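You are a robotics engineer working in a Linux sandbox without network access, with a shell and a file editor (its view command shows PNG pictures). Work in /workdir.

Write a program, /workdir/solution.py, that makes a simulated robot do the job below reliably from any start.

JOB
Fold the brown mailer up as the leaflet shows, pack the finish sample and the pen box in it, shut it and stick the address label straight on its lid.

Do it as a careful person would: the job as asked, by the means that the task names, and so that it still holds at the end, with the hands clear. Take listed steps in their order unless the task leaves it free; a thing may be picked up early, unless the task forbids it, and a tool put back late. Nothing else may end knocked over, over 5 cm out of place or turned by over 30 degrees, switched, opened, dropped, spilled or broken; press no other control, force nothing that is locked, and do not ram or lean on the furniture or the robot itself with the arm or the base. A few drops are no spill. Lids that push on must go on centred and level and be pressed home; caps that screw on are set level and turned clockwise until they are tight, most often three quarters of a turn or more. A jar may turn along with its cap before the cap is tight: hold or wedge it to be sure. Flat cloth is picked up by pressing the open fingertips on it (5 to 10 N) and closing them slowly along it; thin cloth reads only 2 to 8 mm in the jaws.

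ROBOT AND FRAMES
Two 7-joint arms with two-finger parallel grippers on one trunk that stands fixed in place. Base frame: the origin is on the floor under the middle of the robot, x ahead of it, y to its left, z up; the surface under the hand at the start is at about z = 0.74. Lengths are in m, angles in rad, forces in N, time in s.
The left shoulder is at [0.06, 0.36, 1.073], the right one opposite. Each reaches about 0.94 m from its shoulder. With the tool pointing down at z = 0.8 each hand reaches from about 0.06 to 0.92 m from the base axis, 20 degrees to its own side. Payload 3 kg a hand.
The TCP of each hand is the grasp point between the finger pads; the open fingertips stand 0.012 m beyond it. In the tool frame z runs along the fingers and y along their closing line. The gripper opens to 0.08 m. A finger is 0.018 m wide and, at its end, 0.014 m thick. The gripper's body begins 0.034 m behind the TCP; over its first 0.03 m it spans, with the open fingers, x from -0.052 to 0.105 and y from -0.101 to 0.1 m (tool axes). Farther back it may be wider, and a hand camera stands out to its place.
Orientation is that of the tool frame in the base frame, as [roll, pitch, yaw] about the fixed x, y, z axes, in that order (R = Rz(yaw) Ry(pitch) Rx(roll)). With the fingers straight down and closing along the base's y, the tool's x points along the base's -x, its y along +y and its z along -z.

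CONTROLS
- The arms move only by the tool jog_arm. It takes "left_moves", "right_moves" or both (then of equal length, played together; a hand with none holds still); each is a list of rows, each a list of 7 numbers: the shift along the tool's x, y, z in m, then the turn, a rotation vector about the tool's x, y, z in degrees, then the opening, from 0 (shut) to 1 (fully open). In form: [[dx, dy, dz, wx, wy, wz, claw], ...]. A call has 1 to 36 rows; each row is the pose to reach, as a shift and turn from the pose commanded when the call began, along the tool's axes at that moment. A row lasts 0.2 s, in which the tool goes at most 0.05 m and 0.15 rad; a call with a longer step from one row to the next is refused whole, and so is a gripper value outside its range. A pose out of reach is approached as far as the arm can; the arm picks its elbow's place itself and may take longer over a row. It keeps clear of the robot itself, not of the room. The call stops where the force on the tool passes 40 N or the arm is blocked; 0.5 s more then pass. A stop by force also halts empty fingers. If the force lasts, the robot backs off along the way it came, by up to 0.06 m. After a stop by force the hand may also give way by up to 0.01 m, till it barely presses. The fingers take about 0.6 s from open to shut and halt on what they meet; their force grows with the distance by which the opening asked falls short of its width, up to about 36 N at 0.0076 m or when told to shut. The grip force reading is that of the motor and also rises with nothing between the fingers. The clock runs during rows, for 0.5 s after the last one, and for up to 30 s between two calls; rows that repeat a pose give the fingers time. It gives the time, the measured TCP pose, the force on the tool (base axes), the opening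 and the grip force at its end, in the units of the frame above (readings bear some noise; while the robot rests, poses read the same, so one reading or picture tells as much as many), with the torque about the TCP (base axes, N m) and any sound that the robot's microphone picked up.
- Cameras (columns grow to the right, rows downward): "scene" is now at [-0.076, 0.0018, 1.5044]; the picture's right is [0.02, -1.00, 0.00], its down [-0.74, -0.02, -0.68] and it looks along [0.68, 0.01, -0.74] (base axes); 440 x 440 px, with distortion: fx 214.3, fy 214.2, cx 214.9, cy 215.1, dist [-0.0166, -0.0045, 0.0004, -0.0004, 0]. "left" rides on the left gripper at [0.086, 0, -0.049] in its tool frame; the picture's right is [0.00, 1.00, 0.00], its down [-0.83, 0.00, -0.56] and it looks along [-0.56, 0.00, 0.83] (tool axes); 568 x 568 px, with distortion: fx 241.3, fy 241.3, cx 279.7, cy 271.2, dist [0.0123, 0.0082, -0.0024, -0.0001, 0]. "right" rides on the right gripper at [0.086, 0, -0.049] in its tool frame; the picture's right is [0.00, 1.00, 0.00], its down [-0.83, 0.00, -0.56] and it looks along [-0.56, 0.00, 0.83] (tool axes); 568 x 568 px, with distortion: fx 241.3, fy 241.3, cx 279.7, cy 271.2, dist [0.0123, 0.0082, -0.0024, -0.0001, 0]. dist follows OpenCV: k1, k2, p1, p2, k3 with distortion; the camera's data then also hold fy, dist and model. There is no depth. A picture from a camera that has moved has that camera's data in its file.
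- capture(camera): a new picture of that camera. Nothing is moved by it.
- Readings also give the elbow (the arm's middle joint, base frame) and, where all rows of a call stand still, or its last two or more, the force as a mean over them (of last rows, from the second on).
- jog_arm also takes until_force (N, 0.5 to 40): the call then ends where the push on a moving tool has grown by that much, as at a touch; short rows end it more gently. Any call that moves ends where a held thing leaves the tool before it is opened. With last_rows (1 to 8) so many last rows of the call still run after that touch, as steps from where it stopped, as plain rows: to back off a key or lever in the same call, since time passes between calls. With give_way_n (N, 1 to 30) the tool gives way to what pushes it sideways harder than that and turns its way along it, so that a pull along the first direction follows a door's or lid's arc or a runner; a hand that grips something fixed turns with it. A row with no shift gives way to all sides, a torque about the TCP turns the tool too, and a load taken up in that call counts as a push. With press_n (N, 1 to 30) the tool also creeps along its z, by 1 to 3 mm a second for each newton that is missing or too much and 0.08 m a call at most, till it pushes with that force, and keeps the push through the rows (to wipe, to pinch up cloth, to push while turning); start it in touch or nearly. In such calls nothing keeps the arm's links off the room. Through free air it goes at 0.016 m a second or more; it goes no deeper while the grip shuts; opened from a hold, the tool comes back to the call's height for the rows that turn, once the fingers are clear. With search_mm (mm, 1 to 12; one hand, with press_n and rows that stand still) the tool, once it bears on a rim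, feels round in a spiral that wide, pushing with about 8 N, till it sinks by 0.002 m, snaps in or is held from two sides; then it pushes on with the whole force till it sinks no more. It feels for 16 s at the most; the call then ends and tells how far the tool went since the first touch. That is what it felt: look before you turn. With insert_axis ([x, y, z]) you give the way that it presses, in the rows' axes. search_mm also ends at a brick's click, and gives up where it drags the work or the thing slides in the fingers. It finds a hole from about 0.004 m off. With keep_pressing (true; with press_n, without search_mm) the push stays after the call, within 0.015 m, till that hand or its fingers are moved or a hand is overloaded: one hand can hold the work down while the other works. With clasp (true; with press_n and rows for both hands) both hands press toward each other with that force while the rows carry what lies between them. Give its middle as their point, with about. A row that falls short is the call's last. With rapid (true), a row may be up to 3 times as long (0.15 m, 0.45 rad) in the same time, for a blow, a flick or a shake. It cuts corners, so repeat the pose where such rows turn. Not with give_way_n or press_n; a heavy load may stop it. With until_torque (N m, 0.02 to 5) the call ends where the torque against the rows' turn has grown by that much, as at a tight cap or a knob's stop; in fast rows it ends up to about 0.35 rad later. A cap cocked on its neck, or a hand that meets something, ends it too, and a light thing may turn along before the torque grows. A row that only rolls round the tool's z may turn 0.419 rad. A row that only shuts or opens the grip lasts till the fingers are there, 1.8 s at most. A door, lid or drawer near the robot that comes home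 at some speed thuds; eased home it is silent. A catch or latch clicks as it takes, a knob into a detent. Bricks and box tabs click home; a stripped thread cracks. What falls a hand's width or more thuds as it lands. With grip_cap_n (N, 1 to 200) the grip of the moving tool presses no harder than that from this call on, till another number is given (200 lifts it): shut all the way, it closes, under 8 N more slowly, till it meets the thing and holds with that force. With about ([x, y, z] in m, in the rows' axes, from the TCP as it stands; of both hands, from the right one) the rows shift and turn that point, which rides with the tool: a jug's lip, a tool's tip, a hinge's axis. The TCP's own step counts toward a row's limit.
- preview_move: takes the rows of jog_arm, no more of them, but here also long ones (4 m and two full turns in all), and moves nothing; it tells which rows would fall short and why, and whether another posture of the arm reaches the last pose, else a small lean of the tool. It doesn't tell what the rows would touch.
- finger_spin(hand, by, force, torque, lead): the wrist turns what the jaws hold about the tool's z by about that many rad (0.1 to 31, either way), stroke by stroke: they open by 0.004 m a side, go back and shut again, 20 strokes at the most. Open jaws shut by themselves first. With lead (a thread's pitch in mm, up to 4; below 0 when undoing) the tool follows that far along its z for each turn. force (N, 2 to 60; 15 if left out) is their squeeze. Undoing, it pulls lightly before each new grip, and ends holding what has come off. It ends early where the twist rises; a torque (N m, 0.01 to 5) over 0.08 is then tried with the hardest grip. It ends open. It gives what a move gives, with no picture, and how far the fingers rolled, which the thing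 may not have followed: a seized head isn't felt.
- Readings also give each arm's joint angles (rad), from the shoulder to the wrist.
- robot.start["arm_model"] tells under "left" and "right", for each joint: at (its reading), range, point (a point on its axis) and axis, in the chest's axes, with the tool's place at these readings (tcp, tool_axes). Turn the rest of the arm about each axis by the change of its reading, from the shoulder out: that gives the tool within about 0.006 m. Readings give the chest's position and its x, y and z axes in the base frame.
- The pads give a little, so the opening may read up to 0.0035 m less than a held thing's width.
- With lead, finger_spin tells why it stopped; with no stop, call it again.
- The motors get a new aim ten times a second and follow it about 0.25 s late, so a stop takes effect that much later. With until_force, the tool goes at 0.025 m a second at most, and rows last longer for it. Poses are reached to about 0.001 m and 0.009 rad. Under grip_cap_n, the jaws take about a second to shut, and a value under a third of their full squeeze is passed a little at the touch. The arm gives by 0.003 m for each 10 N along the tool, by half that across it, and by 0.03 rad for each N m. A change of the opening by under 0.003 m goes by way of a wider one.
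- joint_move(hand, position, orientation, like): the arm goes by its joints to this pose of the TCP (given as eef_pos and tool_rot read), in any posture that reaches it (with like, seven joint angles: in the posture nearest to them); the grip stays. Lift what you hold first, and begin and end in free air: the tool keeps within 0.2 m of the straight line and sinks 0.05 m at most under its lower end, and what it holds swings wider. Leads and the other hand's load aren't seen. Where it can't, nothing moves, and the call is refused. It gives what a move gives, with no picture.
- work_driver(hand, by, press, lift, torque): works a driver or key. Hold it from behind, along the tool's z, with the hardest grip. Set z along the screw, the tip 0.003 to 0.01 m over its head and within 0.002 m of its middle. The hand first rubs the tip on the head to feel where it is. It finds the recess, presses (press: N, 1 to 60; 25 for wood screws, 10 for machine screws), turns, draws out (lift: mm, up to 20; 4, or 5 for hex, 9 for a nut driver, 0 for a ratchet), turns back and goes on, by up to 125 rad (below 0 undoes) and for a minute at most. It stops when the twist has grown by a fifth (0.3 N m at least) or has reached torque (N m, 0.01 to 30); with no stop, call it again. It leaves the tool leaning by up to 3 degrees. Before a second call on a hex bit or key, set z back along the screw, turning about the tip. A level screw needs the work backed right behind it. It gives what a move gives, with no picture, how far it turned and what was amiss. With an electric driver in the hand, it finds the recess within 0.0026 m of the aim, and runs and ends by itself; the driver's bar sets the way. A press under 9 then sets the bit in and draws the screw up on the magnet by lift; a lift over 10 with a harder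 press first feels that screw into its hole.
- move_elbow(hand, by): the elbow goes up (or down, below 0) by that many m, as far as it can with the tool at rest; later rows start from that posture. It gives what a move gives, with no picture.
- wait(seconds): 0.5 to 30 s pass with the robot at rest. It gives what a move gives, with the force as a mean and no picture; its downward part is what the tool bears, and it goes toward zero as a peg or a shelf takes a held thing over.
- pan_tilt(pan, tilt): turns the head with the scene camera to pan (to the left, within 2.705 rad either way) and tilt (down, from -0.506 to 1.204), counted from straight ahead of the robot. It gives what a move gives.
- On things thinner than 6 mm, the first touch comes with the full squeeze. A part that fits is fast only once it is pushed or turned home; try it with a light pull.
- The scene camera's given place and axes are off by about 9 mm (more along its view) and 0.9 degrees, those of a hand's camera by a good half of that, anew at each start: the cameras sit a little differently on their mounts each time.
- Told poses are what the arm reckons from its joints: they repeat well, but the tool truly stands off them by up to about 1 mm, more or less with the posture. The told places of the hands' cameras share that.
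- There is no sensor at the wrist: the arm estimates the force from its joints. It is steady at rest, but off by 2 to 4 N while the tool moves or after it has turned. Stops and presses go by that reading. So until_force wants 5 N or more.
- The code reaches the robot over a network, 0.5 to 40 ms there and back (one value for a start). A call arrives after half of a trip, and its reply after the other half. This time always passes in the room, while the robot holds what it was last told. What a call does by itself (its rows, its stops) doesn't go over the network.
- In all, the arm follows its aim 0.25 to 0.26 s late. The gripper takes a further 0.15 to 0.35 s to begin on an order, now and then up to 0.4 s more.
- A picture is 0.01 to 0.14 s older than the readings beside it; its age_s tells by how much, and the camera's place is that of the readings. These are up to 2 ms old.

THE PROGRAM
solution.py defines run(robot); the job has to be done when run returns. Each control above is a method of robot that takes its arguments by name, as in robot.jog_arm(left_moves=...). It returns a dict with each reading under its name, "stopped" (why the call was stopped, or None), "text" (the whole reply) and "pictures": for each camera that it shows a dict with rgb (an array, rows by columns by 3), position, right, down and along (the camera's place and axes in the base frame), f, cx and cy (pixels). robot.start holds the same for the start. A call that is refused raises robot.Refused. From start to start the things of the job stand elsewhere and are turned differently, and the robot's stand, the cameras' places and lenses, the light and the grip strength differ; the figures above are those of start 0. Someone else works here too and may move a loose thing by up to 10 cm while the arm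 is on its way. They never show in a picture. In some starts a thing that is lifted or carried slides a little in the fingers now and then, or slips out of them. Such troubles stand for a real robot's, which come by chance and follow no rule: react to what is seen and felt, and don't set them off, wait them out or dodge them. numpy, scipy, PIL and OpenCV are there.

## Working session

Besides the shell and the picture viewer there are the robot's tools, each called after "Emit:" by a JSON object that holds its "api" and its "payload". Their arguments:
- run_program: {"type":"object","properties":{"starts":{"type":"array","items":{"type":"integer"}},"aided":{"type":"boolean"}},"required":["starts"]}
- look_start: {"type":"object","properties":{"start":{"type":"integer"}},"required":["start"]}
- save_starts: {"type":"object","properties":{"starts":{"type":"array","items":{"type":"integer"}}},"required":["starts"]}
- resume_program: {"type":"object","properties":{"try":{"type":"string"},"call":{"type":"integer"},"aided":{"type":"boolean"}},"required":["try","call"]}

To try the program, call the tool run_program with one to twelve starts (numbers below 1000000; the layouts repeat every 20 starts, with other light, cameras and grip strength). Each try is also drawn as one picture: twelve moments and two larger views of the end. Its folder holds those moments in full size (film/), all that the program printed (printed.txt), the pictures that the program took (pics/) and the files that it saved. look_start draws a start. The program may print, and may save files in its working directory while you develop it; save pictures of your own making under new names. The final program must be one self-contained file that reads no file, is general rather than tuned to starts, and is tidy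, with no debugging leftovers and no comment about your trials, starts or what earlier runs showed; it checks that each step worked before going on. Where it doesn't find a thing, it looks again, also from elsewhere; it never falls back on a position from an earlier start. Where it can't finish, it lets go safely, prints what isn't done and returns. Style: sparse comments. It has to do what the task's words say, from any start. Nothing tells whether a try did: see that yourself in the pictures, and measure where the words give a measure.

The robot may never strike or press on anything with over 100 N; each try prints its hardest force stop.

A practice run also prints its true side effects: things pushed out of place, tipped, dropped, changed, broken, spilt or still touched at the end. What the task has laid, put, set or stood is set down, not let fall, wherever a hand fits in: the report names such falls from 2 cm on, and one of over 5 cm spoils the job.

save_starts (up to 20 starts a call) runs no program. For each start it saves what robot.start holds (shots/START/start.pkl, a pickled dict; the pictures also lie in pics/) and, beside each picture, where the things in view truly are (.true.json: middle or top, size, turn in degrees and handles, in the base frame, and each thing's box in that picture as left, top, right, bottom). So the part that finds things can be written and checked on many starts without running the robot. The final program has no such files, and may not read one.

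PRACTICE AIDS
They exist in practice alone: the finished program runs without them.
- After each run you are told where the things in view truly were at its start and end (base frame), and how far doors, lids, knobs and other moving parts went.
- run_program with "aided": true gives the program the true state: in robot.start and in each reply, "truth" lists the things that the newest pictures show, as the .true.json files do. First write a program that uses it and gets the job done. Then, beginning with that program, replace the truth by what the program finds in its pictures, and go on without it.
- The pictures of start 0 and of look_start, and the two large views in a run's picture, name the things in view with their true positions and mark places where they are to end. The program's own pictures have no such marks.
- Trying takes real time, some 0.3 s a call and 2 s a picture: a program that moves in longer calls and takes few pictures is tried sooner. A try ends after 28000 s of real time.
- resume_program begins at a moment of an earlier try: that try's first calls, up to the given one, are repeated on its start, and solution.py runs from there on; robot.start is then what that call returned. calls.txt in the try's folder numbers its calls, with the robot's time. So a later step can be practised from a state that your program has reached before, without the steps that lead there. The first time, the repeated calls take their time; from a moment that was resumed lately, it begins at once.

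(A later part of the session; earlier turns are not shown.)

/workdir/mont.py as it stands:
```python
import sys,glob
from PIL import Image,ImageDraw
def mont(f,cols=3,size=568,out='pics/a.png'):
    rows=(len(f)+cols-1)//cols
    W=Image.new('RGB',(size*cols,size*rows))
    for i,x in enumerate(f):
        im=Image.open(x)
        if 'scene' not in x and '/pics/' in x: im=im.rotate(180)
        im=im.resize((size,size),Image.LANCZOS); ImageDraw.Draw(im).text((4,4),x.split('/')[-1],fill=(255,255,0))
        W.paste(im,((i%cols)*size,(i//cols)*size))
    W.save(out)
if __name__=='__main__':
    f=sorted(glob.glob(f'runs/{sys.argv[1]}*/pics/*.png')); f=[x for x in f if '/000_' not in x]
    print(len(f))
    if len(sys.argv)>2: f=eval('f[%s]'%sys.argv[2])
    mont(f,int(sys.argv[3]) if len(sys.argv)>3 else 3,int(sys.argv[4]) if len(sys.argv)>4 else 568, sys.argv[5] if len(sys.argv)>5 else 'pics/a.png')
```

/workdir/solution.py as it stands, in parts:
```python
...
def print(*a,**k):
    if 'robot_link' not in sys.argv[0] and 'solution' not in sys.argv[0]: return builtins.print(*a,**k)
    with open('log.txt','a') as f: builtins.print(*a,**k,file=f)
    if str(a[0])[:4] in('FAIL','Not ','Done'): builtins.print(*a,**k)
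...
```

Emit:
{"api": "run_program", "payload": {"starts": [22,23,25,26,31,34], "aided": true}}

```text
start 22: the program ran to its end; ended at 575 s after 356 calls; force stops 0; side effects: none; picture: runs/084_start22/film.png
truly, at the start (base frame, m): brown mailer middle [0.436, -0.181, 0.741], turned -116.0 degrees; finish sample middle [0.485, 0.192, 0.748], turned -87.0 degrees; brown mailer inside top [0.44, -0.183, 0.743], turned -116.0 degrees; pen box middle [0.6, 0.127, 0.748], turned -115.0 degrees; address label middle [0.422, -0.505, 0.815], turned -90.0 degrees; label feeder middle [0.465, -0.505, 0.777], turned -90.0 degrees; brown mailer right lid wing middle [0.54, -0.336, 0.741], turned to 0.0 degrees (shut 90.0, open 0.0); brown mailer left inner wall middle [0.515, -0.021, 0.741], turned to -0.0 degrees (shut 90.0, open 0.0); brown mailer right back ear middle [0.463, -0.308, 0.741], turned to 0.0 degrees (shut 90.0, open 0.0); brown mailer tuck flap middle [0.648, -0.285, 0.741], turned to -0.0 degrees (shut 90.0, open 0.0); brown mailer lid middle [0.581, -0.252, 0.741], turned to -0.0 degrees (shut 90.0, open 0.0); brown mailer left wall top middle [0.501, -0.05, 0.741], turned to -0.0 degrees (shut 90.0, open 0.0); leaflet middle [0.84, -0.12, 0.873], turned -86.0 degrees; brown mailer left back ear middle [0.553, -0.124, 0.741], turned to 0.0 degrees (shut 90.0, open 0.0); brown mailer left outer wall middle [0.486, -0.079, 0.741], turned to -0.0 degrees (shut 90.0, open 0.0); brown mailer back wall middle [0.509, -0.217, 0.741], turned to -0.0 degrees (shut 90.0, open 0.0)
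truly, at the end (base frame, m): brown mailer middle [0.482, 0.106, 0.741], turned -86.0 degrees; address label middle [0.484, 0.089, 0.8], turned -88.0 degrees; brown mailer left wall top middle [0.477, 0.187, 0.801], turned to 86.3 degrees (shut 90.0, open 0.0); label feeder middle [0.465, -0.505, 0.777], turned -90.0 degrees; brown mailer left outer wall middle [0.477, 0.19, 0.771], turned to 89.5 degrees (shut 90.0, open 0.0); brown mailer left lid wing middle [0.481, 0.174, 0.777], turned to 103.2 degrees (shut 90.0, open 0.0); brown mailer left inner wall middle [0.477, 0.183, 0.772], turned to 93.0 degrees (shut 90.0, open 0.0); brown mailer left front ear middle [0.445, 0.184, 0.772], turned to 89.4 degrees (shut 90.0, open 0.0); brown mailer lid middle [0.484, 0.107, 0.798], turned to 93.2 degrees (shut 90.0, open 0.0); brown mailer back wall middle [0.534, 0.11, 0.771], turned to 89.5 degrees (shut 90.0, open 0.0); brown mailer tuck flap middle [0.434, 0.103, 0.77], turned to 86.0 degrees (shut 90.0, open 0.0); leaflet middle [0.84, -0.12, 0.873], turned -86.0 degrees; brown mailer front wall middle [0.427, 0.103, 0.77], turned to 83.4 degrees (shut 90.0, open 0.0); brown mailer right wall top middle [0.487, 0.026, 0.801], turned to 89.5 degrees (shut 90.0, open 0.0); brown mailer right lid wing middle [0.489, 0.036, 0.777], turned to 93.0 degrees (shut 90.0, open 0.0); painted swatch middle [0.915, 0.37, 0.749], turned -109.0 degrees
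truly, parts that move: brown mailer right lid wing turns from 90 (shut) to 0 (open) degrees: 0 at the start, -0.4 to 172 on the way, 93 at the end; brown mailer left inner wall turns from 90 (shut) to 0 (open) degrees: -0 at the start, -0 to 121.6 on the way, 93 at the end; brown mailer right back ear turns from 90 (shut) to 0 (open) degrees: 0 at the start, -8.1 to 172 on the way, 89.5 at the end; brown mailer tuck flap turns from 90 (shut) to 0 (open) degrees: -0 at the start, -30.1 to 114.2 on the way, 86 at the end; brown mailer lid turns from 90 (shut) to 0 (open) degrees: -0 at the start, -1.1 to 93.2 on the way, 93.2 at the end; brown mailer left wall top turns from 90 (shut) to 0 (open) degrees: -0 at the start, -0.1 to 86.9 on the way, 86.3 at the end; brown mailer left back ear turns from 90 (shut) to 0 (open) degrees: 0 at the start, -1.1 to 172 on the way, 89.5 at the end; brown mailer left outer wall turns from 90 (shut) to 0 (open) degrees: -0 at the start, -0.2 to 90.6 on the way, 89.5 at the end
solution.py:1372: RuntimeWarning: All-NaN slice encountered
  *label, housing = (np.nanmedian(view.at(view.light, L.point(grid(-21, 22, y, y + 12, 75)))) for y in (0, 20, 50))

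start 23: the program ran to its end; ended at 127 s after 80 calls; force stops 1, the hardest at 40 N; side effects: none; picture: runs/084_start23/film.png
truly, at the start (base frame, m): brown mailer middle [0.578, 0.047, 0.741], turned 73.0 degrees; finish sample middle [0.655, 0.292, 0.748], turned -96.0 degrees; brown mailer inside top [0.574, 0.048, 0.743], turned 73.0 degrees; pen box middle [0.418, 0.286, 0.748], turned -141.0 degrees; address label middle [0.437, -0.31, 0.815], turned -84.0 degrees; brown mailer right back ear middle [0.532, 0.168, 0.741], turned to 0.0 degrees (shut 90.0, open 0.0); brown mailer right lid wing middle [0.451, 0.183, 0.741], turned to 0.0 degrees (shut 90.0, open 0.0); brown mailer right inner wall middle [0.63, 0.217, 0.741], turned to -0.0 degrees (shut 90.0, open 0.0); brown mailer right wall top middle [0.62, 0.187, 0.741], turned to -0.0 degrees (shut 90.0, open 0.0); brown mailer right outer wall middle [0.611, 0.155, 0.741], turned to -0.0 degrees (shut 90.0, open 0.0); brown mailer left front ear middle [0.624, -0.074, 0.741], turned to -0.0 degrees (shut 90.0, open 0.0); brown mailer lid middle [0.424, 0.094, 0.741], turned to -0.0 degrees (shut 90.0, open 0.0); brown mailer back wall middle [0.5, 0.071, 0.741], turned to -0.0 degrees (shut 90.0, open 0.0); brown mailer left inner wall middle [0.526, -0.123, 0.741], turned to -0.0 degrees (shut 90.0, open 0.0); brown mailer left wall top middle [0.536, -0.093, 0.741], turned to -0.0 degrees (shut 90.0, open 0.0); brown mailer left outer wall middle [0.545, -0.061, 0.741], turned to -0.0 degrees (shut 90.0, open 0.0)
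truly, at the end (base frame, m): brown mailer middle [0.453, 0.034, 0.742], turned 3.0 degrees; finish sample middle [0.59, 0.45, 0.748], turned -180.0 degrees; brown mailer inside top [0.453, 0.038, 0.743], turned 3.0 degrees; pen box middle [0.611, 0.45, 0.765], turned -90.0 degrees; address label middle [0.437, -0.31, 0.815], turned -84.0 degrees; brown mailer tuck flap middle [0.442, 0.27, 0.742], turned to 0.1 degrees (shut 90.0, open 0.0); brown mailer lid middle [0.446, 0.195, 0.741], turned to 0.1 degrees (shut 90.0, open 0.0); brown mailer front wall middle [0.457, -0.046, 0.742], turned to -0.1 degrees (shut 90.0, open 0.0); brown mailer left front ear middle [0.355, -0.05, 0.742], turned to 0.2 degrees (shut 90.0, open 0.0); brown mailer left lid wing middle [0.353, 0.19, 0.742], turned to 0.2 degrees (shut 90.0, open 0.0); brown mailer back wall middle [0.45, 0.115, 0.742], turned to -0.0 degrees (shut 90.0, open 0.0); brown mailer left outer wall middle [0.341, 0.029, 0.742], turned to -0.0 degrees (shut 90.0, open 0.0); brown mailer right lid wing middle [0.539, 0.199, 0.742], turned to 0.1 degrees (shut 90.0, open 0.0); brown mailer left back ear middle [0.347, 0.109, 0.742], turned to 0.1 degrees (shut 90.0, open 0.0); brown mailer left wall top middle [0.308, 0.028, 0.742], turned to -0.0 degrees (shut 90.0, open 0.0); brown mailer right front ear middle [0.559, -0.04, 0.742], turned to 0.1 degrees (shut 90.0, open 0.0)
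truly, parts that move: brown mailer right back ear turns from 90 (shut) to 0 (open) degrees: 0 at the start, 0 to 0 on the way, 0 at the end; brown mailer right lid wing turns from 90 (shut) to 0 (open) degrees: 0 at the start, 0 to 0.1 on the way, 0.1 at the end; brown mailer right inner wall turns from 90 (shut) to 0 (open) degrees: -0 at the start, -0 to 0.4 on the way, 0.4 at the end; brown mailer right wall top turns from 90 (shut) to 0 (open) degrees: -0 at the start, -0.4 to -0 on the way, -0.3 at the end; brown mailer right outer wall turns from 90 (shut) to 0 (open) degrees: -0 at the start, -0 to 0.1 on the way, 0 at the end; brown mailer left front ear turns from 90 (shut) to 0 (open) degrees: -0 at the start, -0.1 to 0.2 on the way, 0.2 at the end; brown mailer lid turns from 90 (shut) to 0 (open) degrees: -0 at the start, -0 to 0.1 on the way, 0.1 at the end; brown mailer back wall turns from 90 (shut) to 0 (open) degrees: -0 at the start, -0 to -0 on the way, -0 at the end
FAILED the mailer is not where or as it should be

start 25: the program ran to its end; ended at 385 s after 225 calls; force stops 0; side effects: none; picture: runs/084_start25/film.png
truly, at the start (base frame, m): brown mailer middle [0.467, 0.005, 0.741], turned -131.0 degrees; finish sample middle [0.711, 0.247, 0.748], turned -138.0 degrees; brown mailer inside top [0.47, 0.002, 0.743], turned -131.0 degrees; pen box middle [0.493, 0.294, 0.748], turned 133.0 degrees; address label middle [0.371, -0.357, 0.815], turned -89.0 degrees; leaflet middle [0.8, -0.098, 0.873], turned -91.0 degrees; brown mailer tuck flap middle [0.645, -0.15, 0.741], turned to -0.0 degrees (shut 90.0, open 0.0); brown mailer right lid wing middle [0.527, -0.171, 0.741], turned to 0.0 degrees (shut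 90.0, open 0.0); brown mailer lid middle [0.588, -0.101, 0.741], turned to -0.0 degrees (shut 90.0, open 0.0); label feeder middle [0.414, -0.356, 0.777], turned -89.0 degrees; brown mailer right back ear middle [0.46, -0.125, 0.741], turned to 0.0 degrees (shut 90.0, open 0.0); brown mailer left front ear middle [0.474, 0.134, 0.741], turned to -0.0 degrees (shut 90.0, open 0.0); brown mailer left inner wall middle [0.584, 0.139, 0.741], turned to -0.0 degrees (shut 90.0, open 0.0); brown mailer back wall middle [0.529, -0.049, 0.741], turned to -0.0 degrees (shut 90.0, open 0.0); brown mailer left lid wing middle [0.65, -0.03, 0.741], turned to 0.0 degrees (shut 90.0, open 0.0); brown mailer left wall top middle [0.563, 0.115, 0.741], turned to -0.0 degrees (shut 90.0, open 0.0)
truly, at the end (base frame, m): brown mailer middle [0.451, 0.106, 0.741], turned -90.0 degrees; finish sample middle [0.59, 0.45, 0.748], turned -180.0 degrees; brown mailer inside top [0.455, 0.106, 0.743], turned -90.0 degrees; address label middle [0.371, -0.357, 0.815], turned -89.0 degrees; brown mailer right lid wing middle [0.504, 0.013, 0.851], turned to 1.4 degrees (shut 90.0, open 0.0); brown mailer right wall top middle [0.452, 0.026, 0.802], turned to 70.3 degrees (shut 90.0, open 0.0); brown mailer tuck flap middle [0.5, 0.106, 0.926], turned to 0.4 degrees (shut 90.0, open 0.0); brown mailer left wall top middle [0.451, 0.186, 0.801], turned to 80.5 degrees (shut 90.0, open 0.0); brown mailer left lid wing middle [0.503, 0.2, 0.851], turned to 0.3 degrees (shut 90.0, open 0.0); brown mailer lid middle [0.504, 0.106, 0.85], turned to 5.2 degrees (shut 90.0, open 0.0); brown mailer right inner wall middle [0.452, 0.03, 0.774], turned to 106.5 degrees (shut 90.0, open 0.0); brown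 mailer right front ear middle [0.423, 0.026, 0.77], turned to 89.5 degrees (shut 90.0, open 0.0); brown mailer right outer wall middle [0.452, 0.022, 0.771], turned to 89.7 degrees (shut 90.0, open 0.0); brown mailer left inner wall middle [0.451, 0.182, 0.773], turned to 98.7 degrees (shut 90.0, open 0.0); brown mailer left outer wall middle [0.451, 0.189, 0.771], turned to 89.6 degrees (shut 90.0, open 0.0); brown mailer front wall middle [0.4, 0.106, 0.771], turned to 89.7 degrees (shut 90.0, open 0.0)
truly, parts that move: brown mailer tuck flap turns from 90 (shut) to 0 (open) degrees: -0 at the start, -30.1 to 89.2 on the way, 0.4 at the end; brown mailer right lid wing turns from 90 (shut) to 0 (open) degrees: 0 at the start, -0.2 to 2.9 on the way, 1.4 at the end; brown mailer lid turns from 90 (shut) to 0 (open) degrees: -0 at the start, -1.7 to 18.3 on the way, 5.2 at the end; brown mailer right back ear turns from 90 (shut) to 0 (open) degrees: 0 at the start, -8 to 172 on the way, 89.4 at the end; brown mailer left front ear turns from 90 (shut) to 0 (open) degrees: -0 at the start, -0 to 172 on the way, 89.4 at the end; brown mailer left inner wall turns from 90 (shut) to 0 (open) degrees: -0 at the start, -0 to 121.7 on the way, 98.7 at the end; brown mailer back wall turns from 90 (shut) to 0 (open) degrees: -0 at the start, -2.9 to 96.5 on the way, 87.2 at the end; brown mailer left lid wing turns from 90 (shut) to 0 (open) degrees: 0 at the start, 0 to 2 on the way, 0.3 at the end
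FAILED the right wall did not roll in

start 26: the program ran to its end; ended at 314 s after 178 calls; force stops 1, the hardest at 40 N; side effects: none; picture: runs/084_start26/film.png
truly, at the start (base frame, m): brown mailer middle [0.382, -0.158, 0.741], turned -93.0 degrees; finish sample middle [0.531, 0.253, 0.748], turned -62.0 degrees; brown mailer inside top [0.386, -0.158, 0.743], turned -93.0 degrees; pen box middle [0.521, 0.059, 0.748], turned -102.0 degrees; address label middle [0.568, -0.471, 0.815], turned -55.0 degrees; brown mailer left inner wall middle [0.39, 0.02, 0.741], turned to -0.0 degrees (shut 90.0, open 0.0); brown mailer left back ear middle [0.467, -0.059, 0.741], turned to 0.0 degrees (shut 90.0, open 0.0); brown mailer left wall top middle [0.389, -0.012, 0.741], turned to -0.0 degrees (shut 90.0, open 0.0); brown mailer left lid wing middle [0.547, -0.072, 0.741], turned to 0.0 degrees (shut 90.0, open 0.0); brown mailer left outer wall middle [0.388, -0.045, 0.741], turned to -0.0 degrees (shut 90.0, open 0.0); brown mailer left front ear middle [0.308, -0.052, 0.741], turned to -0.0 degrees (shut 90.0, open 0.0); brown mailer back wall middle [0.464, -0.162, 0.741], turned to -0.0 degrees (shut 90.0, open 0.0); brown mailer right back ear middle [0.457, -0.264, 0.741], turned to 0.0 degrees (shut 90.0, open 0.0); brown mailer lid middle [0.543, -0.165, 0.741], turned to -0.0 degrees (shut 90.0, open 0.0); brown mailer right lid wing middle [0.539, -0.259, 0.741], turned to 0.0 degrees (shut 90.0, open 0.0); brown mailer right wall top middle [0.376, -0.304, 0.741], turned to -0.0 degrees (shut 90.0, open 0.0)
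truly, at the end (base frame, m): brown mailer middle [0.443, 0.114, 0.741], turned -89.0 degrees; finish sample middle [0.589, 0.45, 0.748], turned 0.0 degrees; brown mailer inside top [0.447, 0.114, 0.743], turned -89.0 degrees; address label middle [0.568, -0.471, 0.815], turned -55.0 degrees; brown mailer right lid wing middle [0.494, 0.021, 0.85], turned to 1.4 degrees (shut 90.0, open 0.0); brown mailer right front ear middle [0.413, 0.039, 0.771], turned to 103.6 degrees (shut 90.0, open 0.0); brown mailer right wall top middle [0.445, -0.032, 0.742], turned to 0.5 degrees (shut 90.0, open 0.0); brown mailer right outer wall middle [0.445, 0.001, 0.742], turned to 0.3 degrees (shut 90.0, open 0.0); brown mailer right back ear middle [0.475, 0.04, 0.77], turned to 102.4 degrees (shut 90.0, open 0.0); brown mailer right inner wall middle [0.445, -0.064, 0.742], turned to 0.3 degrees (shut 90.0, open 0.0); brown mailer left lid wing middle [0.492, 0.208, 0.85], turned to 1.4 degrees (shut 90.0, open 0.0); brown mailer tuck flap middle [0.488, 0.115, 0.926], turned to 0.1 degrees (shut 90.0, open 0.0); brown mailer front wall middle [0.39, 0.114, 0.771], turned to 86.5 degrees (shut 90.0, open 0.0); brown mailer lid middle [0.494, 0.115, 0.85], turned to 6.5 degrees (shut 90.0, open 0.0); brown mailer left wall top middle [0.443, 0.194, 0.801], turned to 88.9 degrees (shut 90.0, open 0.0); brown mailer back wall middle [0.496, 0.115, 0.771], turned to 87.6 degrees (shut 90.0, open 0.0)
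truly, parts that move: brown mailer left inner wall turns from 90 (shut) to 0 (open) degrees: -0 at the start, -0 to 122.2 on the way, 90.4 at the end; brown mailer left back ear turns from 90 (shut) to 0 (open) degrees: 0 at the start, -1.1 to 172 on the way, 89.4 at the end; brown mailer left wall top turns from 90 (shut) to 0 (open) degrees: -0 at the start, -0 to 90.2 on the way, 88.9 at the end; brown mailer left lid wing turns from 90 (shut) to 0 (open) degrees: 0 at the start, 0 to 2.1 on the way, 1.4 at the end; brown mailer left outer wall turns from 90 (shut) to 0 (open) degrees: -0 at the start, -0.3 to 90.6 on the way, 89.5 at the end; brown mailer left front ear turns from 90 (shut) to 0 (open) degrees: -0 at the start, -0 to 172 on the way, 89.4 at the end; brown mailer back wall turns from 90 (shut) to 0 (open) degrees: -0 at the start, -3.9 to 96.6 on the way, 87.6 at the end; brown mailer right back ear turns from 90 (shut) to 0 (open) degrees: 0 at the start, -8.8 to 172 on the way, 102.4 at the end
FAILED a move was cut short: stopped in row 1 (left hand): the force on the tool passed its limit

start 31: the program ran to its end; ended at 631 s after 386 calls; force stops 1, the hardest at 41 N; side effects: none; picture: runs/084_start31/film.png
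truly, at the start (base frame, m): brown mailer middle [0.557, 0.035, 0.741], turned 114.0 degrees; finish sample middle [0.468, 0.354, 0.748], turned -18.0 degrees; brown mailer inside top [0.553, 0.034, 0.743], turned 114.0 degrees; pen box middle [0.67, 0.307, 0.748], turned 99.0 degrees; address label middle [0.379, -0.281, 0.815], turned -82.0 degrees; brown mailer left inner wall middle [0.629, -0.127, 0.741], turned to -0.0 degrees (shut 90.0, open 0.0); brown mailer left back ear middle [0.526, -0.091, 0.741], turned to 0.0 degrees (shut 90.0, open 0.0); brown mailer left wall top middle [0.616, -0.098, 0.741], turned to -0.0 degrees (shut 90.0, open 0.0); brown mailer right inner wall middle [0.485, 0.198, 0.741], turned to -0.0 degrees (shut 90.0, open 0.0); brown mailer left outer wall middle [0.603, -0.068, 0.741], turned to -0.0 degrees (shut 90.0, open 0.0); brown mailer right wall top middle [0.498, 0.169, 0.741], turned to -0.0 degrees (shut 90.0, open 0.0); brown mailer left lid wing middle [0.448, -0.115, 0.741], turned to 0.0 degrees (shut 90.0, open 0.0); label feeder middle [0.422, -0.276, 0.777], turned -82.0 degrees; brown mailer right outer wall middle [0.511, 0.139, 0.741], turned to -0.0 degrees (shut 90.0, open 0.0); brown mailer left front ear middle [0.671, -0.026, 0.741], turned to -0.0 degrees (shut 90.0, open 0.0); brown mailer right front ear middle [0.588, 0.161, 0.741], turned to -0.0 degrees (shut 90.0, open 0.0)
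truly, at the end (base frame, m): brown mailer middle [0.484, 0.111, 0.741], turned -86.0 degrees; address label middle [0.489, 0.092, 0.8], turned -86.0 degrees; brown mailer left wall top middle [0.479, 0.191, 0.801], turned to 83.8 degrees (shut 90.0, open 0.0); label feeder middle [0.422, -0.276, 0.777], turned -82.0 degrees; brown mailer left outer wall middle [0.479, 0.194, 0.771], turned to 89.5 degrees (shut 90.0, open 0.0); brown mailer left inner wall middle [0.479, 0.187, 0.773], turned to 95.4 degrees (shut 90.0, open 0.0); brown mailer left lid wing middle [0.482, 0.178, 0.777], turned to 103.2 degrees (shut 90.0, open 0.0); brown mailer left front ear middle [0.446, 0.188, 0.772], turned to 89.5 degrees (shut 90.0, open 0.0); brown mailer lid middle [0.486, 0.111, 0.798], turned to 92.6 degrees (shut 90.0, open 0.0); brown mailer back wall middle [0.536, 0.114, 0.771], turned to 90.0 degrees (shut 90.0, open 0.0); brown mailer tuck flap middle [0.436, 0.107, 0.77], turned to 86.6 degrees (shut 90.0, open 0.0); brown mailer front wall middle [0.43, 0.107, 0.77], turned to 83.3 degrees (shut 90.0, open 0.0); brown mailer right wall top middle [0.49, 0.031, 0.801], turned to 89.1 degrees (shut 90.0, open 0.0); brown mailer right lid wing middle [0.492, 0.041, 0.777], turned to 94.5 degrees (shut 90.0, open 0.0); brown mailer right inner wall middle [0.49, 0.034, 0.772], turned to 90.2 degrees (shut 90.0, open 0.0); leaflet middle [0.858, -0.082, 0.873], turned -87.0 degrees
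truly, parts that move: brown mailer left inner wall turns from 90 (shut) to 0 (open) degrees: -0 at the start, -0 to 121.9 on the way, 95.4 at the end; brown mailer left back ear turns from 90 (shut) to 0 (open) degrees: 0 at the start, -1.1 to 172 on the way, 89.5 at the end; brown mailer left wall top turns from 90 (shut) to 0 (open) degrees: -0 at the start, -0.3 to 84.4 on the way, 83.8 at the end; brown mailer right inner wall turns from 90 (shut) to 0 (open) degrees: -0 at the start, -0 to 108.8 on the way, 90.2 at the end; brown mailer left outer wall turns from 90 (shut) to 0 (open) degrees: -0 at the start, -0.1 to 90.5 on the way, 89.5 at the end; brown mailer right wall top turns from 90 (shut) to 0 (open) degrees: -0 at the start, -0.2 to 98.4 on the way, 89.1 at the end; brown mailer left lid wing turns from 90 (shut) to 0 (open) degrees: 0 at the start, 0 to 172 on the way, 103.2 at the end; brown mailer right outer wall turns from 90 (shut) to 0 (open) degrees: -0 at the start, -2.4 to 90.7 on the way, 89.5 at the end
solution.py:1372: RuntimeWarning: All-NaN slice encountered
  *label, housing = (np.nanmedian(view.at(view.light, L.point(grid(-21, 22, y, y + 12, 75)))) for y in (0, 20, 50))

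start 34: the program ran to its end; ended at 596 s after 378 calls; force stops 0; side effects: none; picture: runs/084_start34/film.png
truly, at the start (base frame, m): brown mailer middle [0.419, 0.04, 0.741], turned -69.0 degrees; finish sample middle [0.464, 0.452, 0.748], turned 156.0 degrees; brown mailer inside top [0.423, 0.041, 0.743], turned -69.0 degrees; pen box middle [0.58, 0.296, 0.748], turned 154.0 degrees; address label middle [0.475, -0.264, 0.815], turned -70.0 degrees; label feeder middle [0.515, -0.249, 0.777], turned -70.0 degrees; brown mailer right inner wall middle [0.482, -0.127, 0.741], turned to -0.0 degrees (shut 90.0, open 0.0); brown mailer right wall top middle [0.47, -0.097, 0.741], turned to -0.0 degrees (shut 90.0, open 0.0); brown mailer right outer wall middle [0.459, -0.066, 0.741], turned to -0.0 degrees (shut 90.0, open 0.0); brown mailer right back ear middle [0.53, -0.028, 0.741], turned to 0.0 degrees (shut 90.0, open 0.0); brown mailer right front ear middle [0.381, -0.084, 0.741], turned to -0.0 degrees (shut 90.0, open 0.0); brown mailer right lid wing middle [0.602, 0.009, 0.741], turned to 0.0 degrees (shut 90.0, open 0.0); brown mailer back wall middle [0.495, 0.068, 0.741], turned to -0.0 degrees (shut 90.0, open 0.0); brown mailer front wall middle [0.344, 0.011, 0.741], turned to 0.0 degrees (shut 90.0, open 0.0); brown mailer lid middle [0.569, 0.096, 0.741], turned to -0.0 degrees (shut 90.0, open 0.0); brown mailer left inner wall middle [0.356, 0.206, 0.741], turned to -0.0 degrees (shut 90.0, open 0.0)
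truly, at the end (base frame, m): brown mailer middle [0.483, 0.118, 0.741], turned -85.0 degrees; address label middle [0.485, 0.099, 0.8], turned -86.0 degrees; label feeder middle [0.515, -0.249, 0.777], turned -70.0 degrees; brown mailer left wall top middle [0.477, 0.198, 0.801], turned to 88.1 degrees (shut 90.0, open 0.0); brown mailer left outer wall middle [0.477, 0.201, 0.771], turned to 89.5 degrees (shut 90.0, open 0.0); brown mailer left lid wing middle [0.48, 0.185, 0.777], turned to 103.1 degrees (shut 90.0, open 0.0); brown mailer left inner wall middle [0.477, 0.194, 0.772], turned to 91.2 degrees (shut 90.0, open 0.0); brown mailer left front ear middle [0.444, 0.195, 0.772], turned to 89.5 degrees (shut 90.0, open 0.0); brown mailer lid middle [0.485, 0.118, 0.798], turned to 92.4 degrees (shut 90.0, open 0.0); brown mailer back wall middle [0.534, 0.122, 0.771], turned to 90.3 degrees (shut 90.0, open 0.0); brown mailer tuck flap middle [0.435, 0.114, 0.77], turned to 86.9 degrees (shut 90.0, open 0.0); brown mailer front wall middle [0.429, 0.114, 0.77], turned to 83.2 degrees (shut 90.0, open 0.0); brown mailer right wall top middle [0.49, 0.038, 0.801], turned to 85.9 degrees (shut 90.0, open 0.0); brown mailer right lid wing middle [0.491, 0.048, 0.777], turned to 94.4 degrees (shut 90.0, open 0.0); sealed lacquer tin middle [0.905, -0.48, 0.778], turned -62.0 degrees; brown mailer right inner wall middle [0.489, 0.042, 0.772], turned to 93.4 degrees (shut 90.0, open 0.0)
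truly, parts that move: brown mailer right inner wall turns from 90 (shut) to 0 (open) degrees: -0 at the start, -0 to 108.8 on the way, 93.4 at the end; brown mailer right wall top turns from 90 (shut) to 0 (open) degrees: -0 at the start, -0 to 98.8 on the way, 85.9 at the end; brown mailer right outer wall turns from 90 (shut) to 0 (open) degrees: -0 at the start, -3.1 to 90.8 on the way, 89.5 at the end; brown mailer right back ear turns from 90 (shut) to 0 (open) degrees: 0 at the start, -8.3 to 172 on the way, 89.6 at the end; brown mailer right front ear turns from 90 (shut) to 0 (open) degrees: -0 at the start, -0.2 to 172 on the way, 89.5 at the end; brown mailer right lid wing turns from 90 (shut) to 0 (open) degrees: 0 at the start, -0.2 to 172 on the way, 94.4 at the end; brown mailer back wall turns from 90 (shut) to 0 (open) degrees: -0 at the start, -4.3 to 95.9 on the way, 90.3 at the end; brown mailer front wall turns from 90 (shut) to 0 (open) degrees: 0 at the start, 0 to 120.7 on the way, 83.2 at the end
solution.py:1372: RuntimeWarning: All-NaN slice encountered
  *label, housing = (np.nanmedian(view.at(view.light, L.point(grid(-21, 22, y, y + 12, 75)))) for y in (0, 20, 50))
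```

```bash
cd /workdir; mkdir -p old/dev_084; cp dev/*.py old/dev_084; ./lg 084_start23 2 | tail -12; echo; ./lg 084_start25 8 | tail -9;  echo; ./lg 084_start26 7 | tail -12; for s in 22 31 34; do echo; ./lg 084_start$s 7 | grep -i "^feeder\|^piled\|^slide\|^label\|limit\|^z1\|^pinch.*[RL]IW\|^home\|^add"; done
```

```text
== s2 [-0.2,0.4,0.1,2.2,-0.0,0.6,1.4] [0.1,0.0,-0.0,2.5,-0.0,0.6,1.5] t=72.7
loc#12 t=77 0.97 d(-4.1 0.6 0.5) err(-0.9 -0.9 -0.5)
dragged 274 t=91 M(7 -10 2) 3/0  l(3 4 10|0.0)e(3 -1 5/1) r(2 -4 10|0.0)e(1 -2 5/1)
loc#13 t=94 0.92 d(4.7 -10.0 3.6) err(-1.1 0.1 0.2)
dragged 279 t=108 M(11 -1 2) 4/0  l(-8 1 14|0.0)e(0 0 5/0) r(5 -2 10|0.0)e(3 -1 4/1)
loc#14 t=111 0.97 d(10.0 -3.0 3.5) err(-1.5 -1.4 -0.4)
STOP 116.5 stopped in row 7 (left hand): the force on the tool passed its limit at 40 N (the readings [] []
dragged 283 t=116 M(40 21 1) 47/0  l(0 1 -1|13.9) r(0 1 2|0.0)
loc#15 t=120 0.04 d(-18.3 -11.5 5.7) err(-62.0 -26.1 -41.7)
loc#16 t=120 0.05 d(4.2 -23.6 -3.8) err(26.6 -30.5 -39.2)
FAILED the mailer is not where or as it should be

loc#24 t=364 0.85 d(-0.2 1.6 -0.2) err(0.8 0.1 0.2) LWT=90/81 LIW=90/99 RWT=34/48 RIW=24/13
loc#25 t=364 0.84 d(0.0 0.0 0.0) err(0.8 0.1 0.2) LWT=90/81 LIW=90/99 RWT=34/48 RIW=24/13
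loc#26 t=364 0.49 d(0.0 0.0 -0.0) err(0.8 0.1 0.2) LWT=90/81 LIW=90/99
rolled t=370 M(-1 0 2) -0/0 FW=88 RBE=90 RIW=57 ROW=89 RWT=98 BW? l(4 1 0|2.7) r(0 0 2|28.5)
shut t=375 M(2 0 5) -0/2 FW=90 RFE=89 RIW=87 RWT=81 BW? l(7 -2 4|2.7)e(2 0 1/1) r(-4 2 -1|16.0)e(-2 0 -0/0)
STOP 376.5 stopped in row 5 (right hand): the force on the tool changed by as much as was asked; the  [] []
pinch t=377 M(2 0 3) -0/1 FW=90 RIW=91 RWT=78 BW? l(6 0 2|2.7) r(-2 1 4|15.0)
FAILED the right wall did not roll in
STOP 381.8 stopped in row 3 (right hand): the force on the tool changed by as much as was asked; the  [] []

pinch t=275 M(1 0 3) -1/2 BW=80 RBE=172 l(0 -3 4|9.0) r(2 7 4|4.4)e(0 1 2/1)
z17.1 t=282 M(1 0 2) -1/1 BW=87 FW=82 LIW=104 LWT=76 l(-6 -4 34|9.5)e(0 1 12/1) r(0 7 0|4.0) SINGl[0.6,0.3,-0.1,2.7,0.3,0.1,0.3]
   heard click
free t=286 M(1 1 2) -0/1 LIW=99 LWT=81 RBE=103 l(-5 -1 32|9.5)e(0 2 12/1) r(0 6 0|72.0) SINGl[0.6,0.3,-0.1,2.7,0.3,0.1,0.3] heard: click
behind t=288 M(1 1 2) -0/1 BW=89 l(-6 -4 32|9.5)e(0 2 12/1) r(-1 5 -1|72.0) SINGl[0.6,0.3,-0.1,2.7,0.3,0.1,0.3]
in t=291 M(2 2 2) -0/1 LIW=97 LWT=83 RFE=140 l(-5 -4 33|9.5)e(0 2 12/1) r(-1 7 0|72.2) SINGl[0.6,0.3,-0.1,2.7,0.3,0.1,0.3]
pinch t=293 M(2 2 2) -0/0 FW=87 LIW=91 LWT=89 RFE=172 l(-4 -4 29|9.5)e(1 2 11/1) r(2 7 2|4.2) SINGl[0.6,0.4,-0.1,2.6,0.3,0.1,0.3]
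z15.5 t=298 M(2 3 2) -0/0 FW=87 BW? l(-4 -4 29|9.5)e(1 2 11/1) r(3 8 2|4.2) SINGl[0.6,0.4,-0.1,2.6,0.3,0.1,0.3]
seated t=300 M(-2 -2 2) 3/0 LIW=90 LOW=90 LWT=89 l(-2 -1 -1|36.3) r(-3 7 0|4.0)
loc#18 t=305 0.95 d(-0.9 -2.6 3.8) err(1.4 -0.7 0.2) RBE=93/102 RFE=93/172
STOP 306.7 stopped in row 1 (left hand): the force on the tool passed its limit at 40 N (the readings [] []
FAILED a move was cut short: stopped in row 1 (left hand): the force on the tool passed its limit

pinch t=288 M(1 -2 2) -1/1 BW=81 LIW=119 RBE=172 l(-2 -2 6|9.0) r(1 2 2|4.8)
z16.7 t=294 M(1 -1 2) -1/0 BW=87 FW=83 LIW=98 LWT=83 l(-2 -3 33|9.3)e(0 1 12/1) r(-1 0 1|4.3)
pinch t=348 M(0 -2 2) 0/0 FW=90 RIW=109 RWT=71 BW? l(2 2 3|2.8) r(0 0 1|9.3)
z16.2 t=355 M(-1 -2 2) 0/0 FW=90 RIW=90 RWT=90 BW? l(2 3 2|2.8) r(4 -4 25|9.4)e(0 2 11/1)
piled 1.00 0.00
slide 0.96 0.1
piled 1.00 0.16
slide 0.96 -0.5
piled 1.00 0.00
home z60.3 t=477 M(1 -3 1) 0/0 L=93 TF=87 l(-2 1 -4|34.4) r(1 -2 5|69.8)
add 0.57 0.99 top 75 (422 -506 -91) err 0.3 -0.8 -0.5
feeder [2.7 2.8]
feeder [nan nan]
label 0.99 [18.   2.3  0. ] -1.7

pinch t=323 M(0 -1 2) -0/0 BW=78 FW=90 LIW=122 l(0 -1 3|8.6) r(-1 -1 2|2.9)
STOP 340.9 stopped in row 13 (left hand): the force on the tool passed its limit at 41 N (the reading [] []
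pinch t=355 M(0 1 2) 1/0 FW=87 LIW=111 LWT=69 RFE=172 l(-3 0 -2|9.1) r(0 -3 3|4.2)
z17.9 t=361 M(0 2 1) 1/0 FW=87 LIW=100 LWT=80 BW? l(-7 -4 33|9.1)e(1 3 13/1) r(0 -1 2|4.0) heard: click
pinch t=407 M(1 -2 3) -0/1 FW=90 RIW=109 RWT=69 BW? l(0 -1 -1|2.7) r(1 -2 2|10.1)
z16.1 t=414 M(-1 -2 2) -0/0 FW=90 RIW=91 RWT=89 BW? l(-1 0 -2|2.7) r(4 -5 23|9.4)e(-1 2 11/1)
piled 1.00 0.00
slide 0.96 -0.7
piled 1.00 0.06
slide 0.96 -1.2
piled 1.00 0.00
home z59.5 t=536 M(-1 -1 1) 0/0 L=92 TF=88 l(0 1 -4|34.2) r(5 -3 19|70.1)e(-1 0 9/1)
add 0.68 0.99 top 75 (380 -282 -83) err 1.3 -1.4 -0.8
feeder [2.6 2.7]
feeder [nan nan]
label 0.99 [19.9  4.4  0. ] -0.1

pinch t=292 M(0 -2 1) -0/0 BW=78 FW=90 LIW=121 ROW=1 l(0 0 4|9.2) r(2 0 1|2.9)
pinch t=307 M(0 -2 3) -1/1 LIW=119 RBE=172 l(-2 0 5|9.0) r(2 2 -2|4.9)e(2 1 1/1)
z17.0 t=313 M(0 -1 2) -0/1 BW=88 FW=82 LIW=102 LWT=78 l(-4 -3 33|9.4)e(0 2 12/1) r(4 -2 -3|4.3)
pinch t=325 M(0 1 2) 1/0 FW=87 LIW=94 LWT=87 RFE=172 l(-3 0 30|9.4)e(1 3 11/1) r(2 -4 -4|4.3)
z15.7 t=329 M(0 1 2) 1/1 BW=88 FW=87 LIW=91 LWT=90 l(-3 0 29|9.4)e(0 3 11/1) r(3 -2 -5|4.3)
pinch t=372 M(0 -1 3) 0/1 FW=90 RIW=109 RWT=72 BW? l(-1 4 2|2.9) r(2 1 1|9.4)
z16.2 t=379 M(-1 -1 2) 0/0 FW=90 RIW=95 RWT=86 BW? l(-1 4 0|2.9) r(4 0 23|9.4)e(-1 2 11/0)
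piled 1.00 0.02
slide 0.96 -0.6
piled 1.00 0.13
slide 0.96 -1.7
piled 0.98 0.00
home z59.5 t=504 M(-1 -1 1) 0/0 L=92 TF=87 l(-1 0 -2|34.0) r(3 -2 3|70.0)
add 0.50 0.99 top 75 (475 -264 -70) err 0.1 -0.1 0.2
feeder [2.8 2.9]
feeder [nan nan]
label 0.99 [19.7  0.7  0. ] -0.6
```

```bash
cd /workdir; W=200 ./lg 084_start26 6 | grep "==\|SING" | cut -c1-20,60-200 | head; ./lg 084_start25 6 | grep "==\|SING" | head -5; tail -16 runs/084_start26/calls.txt | tr '\n' ';'; python mont.py 084_start26 -5: 3 400
```

```text
== s6 [0.2,-0.1,-0.1.9,0.4,-2.5] t=203.1
== s7 [-0.1,0.4,0.0,0.4,-2.5] t=230.4
z17.1 t=282 M(1 0 2)4 34|9.5)e(0 1 12/1) r(0 7 0|4.0) SINGl[0.6,0.3,-0.1,2.7,0.3,0.1,0.3]
free t=286 M(1 1 2) .5)e(0 2 12/1) r(0 6 0|72.0) SINGl[0.6,0.3,-0.1,2.7,0.3,0.1,0.3] heard: click
behind t=288 M(1 1 2 r(-1 5 -1|72.0) SINGl[0.6,0.3,-0.1,2.7,0.3,0.1,0.3]
in t=291 M(2 2 2) -0)e(0 2 12/1) r(-1 7 0|72.2) SINGl[0.6,0.3,-0.1,2.7,0.3,0.1,0.3]
pinch t=293 M(2 2 2)-4 29|9.5)e(1 2 11/1) r(2 7 2|4.2) SINGl[0.6,0.4,-0.1,2.6,0.3,0.1,0.3]
z15.5 t=298 M(2 3 2)/1) r(3 8 2|4.2) SINGl[0.6,0.4,-0.1,2.6,0.3,0.1,0.3]
== s6 [0.2,-0.1,-0.1,2.9,-0.0,0.4,-0.6] [1.0,0.5,-0.1,2.3,1.9,0.4,-2.5] t=239.9
== s7 [-0.1,0.4,0.0,2.6,1.4,0.9,0.2] [1.0,0.5,-0.1,2.3,1.9,0.4,-2.5] t=267.1
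z16.3 t=320 M(1 -1 2) -0/1 BW=87 FW=83 LIW=99 LWT=81 l(-4 -4 34|9.2)e(0 2 11/1) r(7 3 -1|4.0) SINGl[0.6,0.4,-0.1,2.6,0.3,0.1,0.2]
== s8 [0.3,0.2,0.1,2.6,1.6,0.5,-2.7] [0.7,0.5,-0.1,2.5,2.0,0.9,0.3] t=336.3
163 297.6 s wait;164 298.3 s jog_arm;165 299.4 s jog_arm;166 300.5 s jog_arm;167 303.7 s jog_arm;168 305.3 s joint_move;169 305.3 s capture;170 305.4 s capture;171 306.7 s jog_arm;172 306.7 s capture;173 306.8 s capture;174 306.8 s capture;175 307.9 s jog_arm;176 310.1 s jog_arm;177 311.9 s jog_arm;178 314.1 s jog_arm;31
```

View /workdir/pics/a.png

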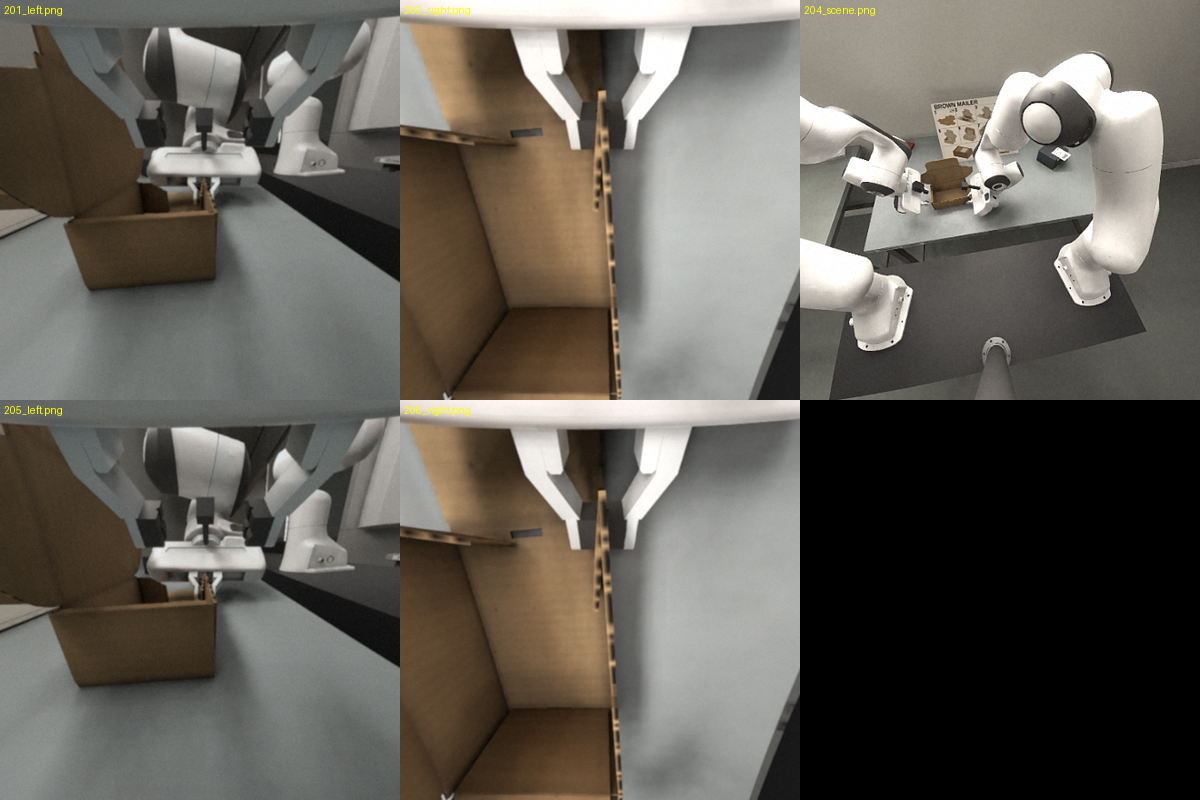

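```bash
cd /workdir; grep -n " 11[0-9]\.[0-9] s" runs/084_start23/calls.txt | tr '\n' ';'; cat > probe.py <<'E'
def run(robot):
    r=robot.start
    print(r['stopped'])
    for h in('left','right'): print(h,*[r[h+k] for k in('_eef_pos','_joint angles','_ft_force','_elbow','_finger_gap')])
E
cp probe.py solution.py
```

```text
62:62 110.6 s jog_arm;63:63 110.6 s capture;64:64 110.7 s capture;65:65 112.5 s jog_arm;66:66 113.2 s jog_arm;67:67 114.7 s jog_arm;68:68 116.5 s jog_arm;69:69 117.9 s jog_arm;70:70 119.5 s jog_arm;71:71 119.5 s capture;72:72 119.6 s capture;
```

Emit:
{"api": "resume_program", "payload": {"try": "084_start26", "call": 171}}

```text
start 26: the program ran to its end; ended at 307 s after 0 calls; force stops 1, the hardest at 40 N; side effects: parcel front is still touched; parcel right front ear is still touched; picture: runs/085_start26/film.png
truly, at the start (base frame, m): brown mailer middle [0.382, -0.158, 0.741], turned -93.0 degrees; finish sample middle [0.531, 0.253, 0.748], turned -62.0 degrees; brown mailer inside top [0.386, -0.158, 0.743], turned -93.0 degrees; pen box middle [0.521, 0.059, 0.748], turned -102.0 degrees; address label middle [0.568, -0.471, 0.815], turned -55.0 degrees; brown mailer left inner wall middle [0.39, 0.02, 0.741], turned to -0.0 degrees (shut 90.0, open 0.0); brown mailer left back ear middle [0.467, -0.059, 0.741], turned to 0.0 degrees (shut 90.0, open 0.0); brown mailer left wall top middle [0.389, -0.012, 0.741], turned to -0.0 degrees (shut 90.0, open 0.0); brown mailer left lid wing middle [0.547, -0.072, 0.741], turned to 0.0 degrees (shut 90.0, open 0.0); brown mailer left outer wall middle [0.388, -0.045, 0.741], turned to -0.0 degrees (shut 90.0, open 0.0); brown mailer left front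 ear middle [0.308, -0.052, 0.741], turned to -0.0 degrees (shut 90.0, open 0.0); brown mailer back wall middle [0.464, -0.162, 0.741], turned to -0.0 degrees (shut 90.0, open 0.0); brown mailer right back ear middle [0.457, -0.264, 0.741], turned to 0.0 degrees (shut 90.0, open 0.0); brown mailer lid middle [0.543, -0.165, 0.741], turned to -0.0 degrees (shut 90.0, open 0.0); brown mailer right lid wing middle [0.539, -0.259, 0.741], turned to 0.0 degrees (shut 90.0, open 0.0); brown mailer right wall top middle [0.376, -0.304, 0.741], turned to -0.0 degrees (shut 90.0, open 0.0)
truly, at the end (base frame, m): brown mailer middle [0.447, 0.109, 0.742], turned -86.0 degrees; finish sample middle [0.589, 0.45, 0.748], turned 0.0 degrees; brown mailer inside top [0.451, 0.109, 0.743], turned -86.0 degrees; pen box middle [0.609, 0.45, 0.765], turned -90.0 degrees; address label middle [0.568, -0.471, 0.815], turned -55.0 degrees; brown mailer right front ear middle [0.402, 0.048, 0.77], turned to 172.0 degrees (shut 90.0, open 0.0); brown mailer right outer wall middle [0.455, -0.004, 0.742], turned to 0.5 degrees (shut 90.0, open 0.0); brown mailer left wall top middle [0.442, 0.189, 0.801], turned to 88.9 degrees (shut 90.0, open 0.0); brown mailer front wall middle [0.394, 0.105, 0.771], turned to 86.6 degrees (shut 90.0, open 0.0); brown mailer left front ear middle [0.411, 0.187, 0.771], turned to 89.4 degrees (shut 90.0, open 0.0); brown mailer right back ear middle [0.483, 0.036, 0.771], turned to 102.4 degrees (shut 90.0, open 0.0); brown mailer left outer wall middle [0.442, 0.192, 0.771], turned to 89.5 degrees (shut 90.0, open 0.0); brown mailer left inner wall middle [0.442, 0.185, 0.772], turned to 90.4 degrees (shut 90.0, open 0.0); brown mailer left lid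 wing middle [0.491, 0.206, 0.85], turned to 1.4 degrees (shut 90.0, open 0.0); brown mailer left back ear middle [0.472, 0.191, 0.771], turned to 89.4 degrees (shut 90.0, open 0.0); brown mailer back wall middle [0.5, 0.113, 0.771], turned to 87.6 degrees (shut 90.0, open 0.0)
truly, parts that move: brown mailer left inner wall turns from 90 (shut) to 0 (open) degrees: -0 at the start, -0 to 122.2 on the way, 90.4 at the end; brown mailer left back ear turns from 90 (shut) to 0 (open) degrees: 0 at the start, -1.1 to 172 on the way, 89.4 at the end; brown mailer left wall top turns from 90 (shut) to 0 (open) degrees: -0 at the start, -0 to 90.2 on the way, 88.9 at the end; brown mailer left lid wing turns from 90 (shut) to 0 (open) degrees: 0 at the start, 0 to 2.1 on the way, 1.4 at the end; brown mailer left outer wall turns from 90 (shut) to 0 (open) degrees: -0 at the start, -0.3 to 90.6 on the way, 89.5 at the end; brown mailer left front ear turns from 90 (shut) to 0 (open) degrees: -0 at the start, -0 to 172 on the way, 89.4 at the end; brown mailer back wall turns from 90 (shut) to 0 (open) degrees: -0 at the start, -3.9 to 96.6 on the way, 87.6 at the end; brown mailer right back ear turns from 90 (shut) to 0 (open) degrees: 0 at the start, -8.8 to 172 on the way, 102.4 at the end
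stopped in row 1 (left hand): the force on the tool passed its limit at 40 N (the readings are from after the stop); the commanded pose is now the measured one
left [0.3917, 0.1986, 0.8499] [0.209, -0.009, 0.147, 2.793, 1.492, 0.56, -2.58] [-1.5, 0.7, -0.3] [0.1348, 0.3319, 1.3901] 0.0443
right [0.4005, 0.0294, 0.77] [0.761, 0.517, -0.033, 2.342, 2.129, 0.761, 0.246] [3.4, 1.1, 0.5] [0.2269, -0.2051, 1.3069] 0.004
```

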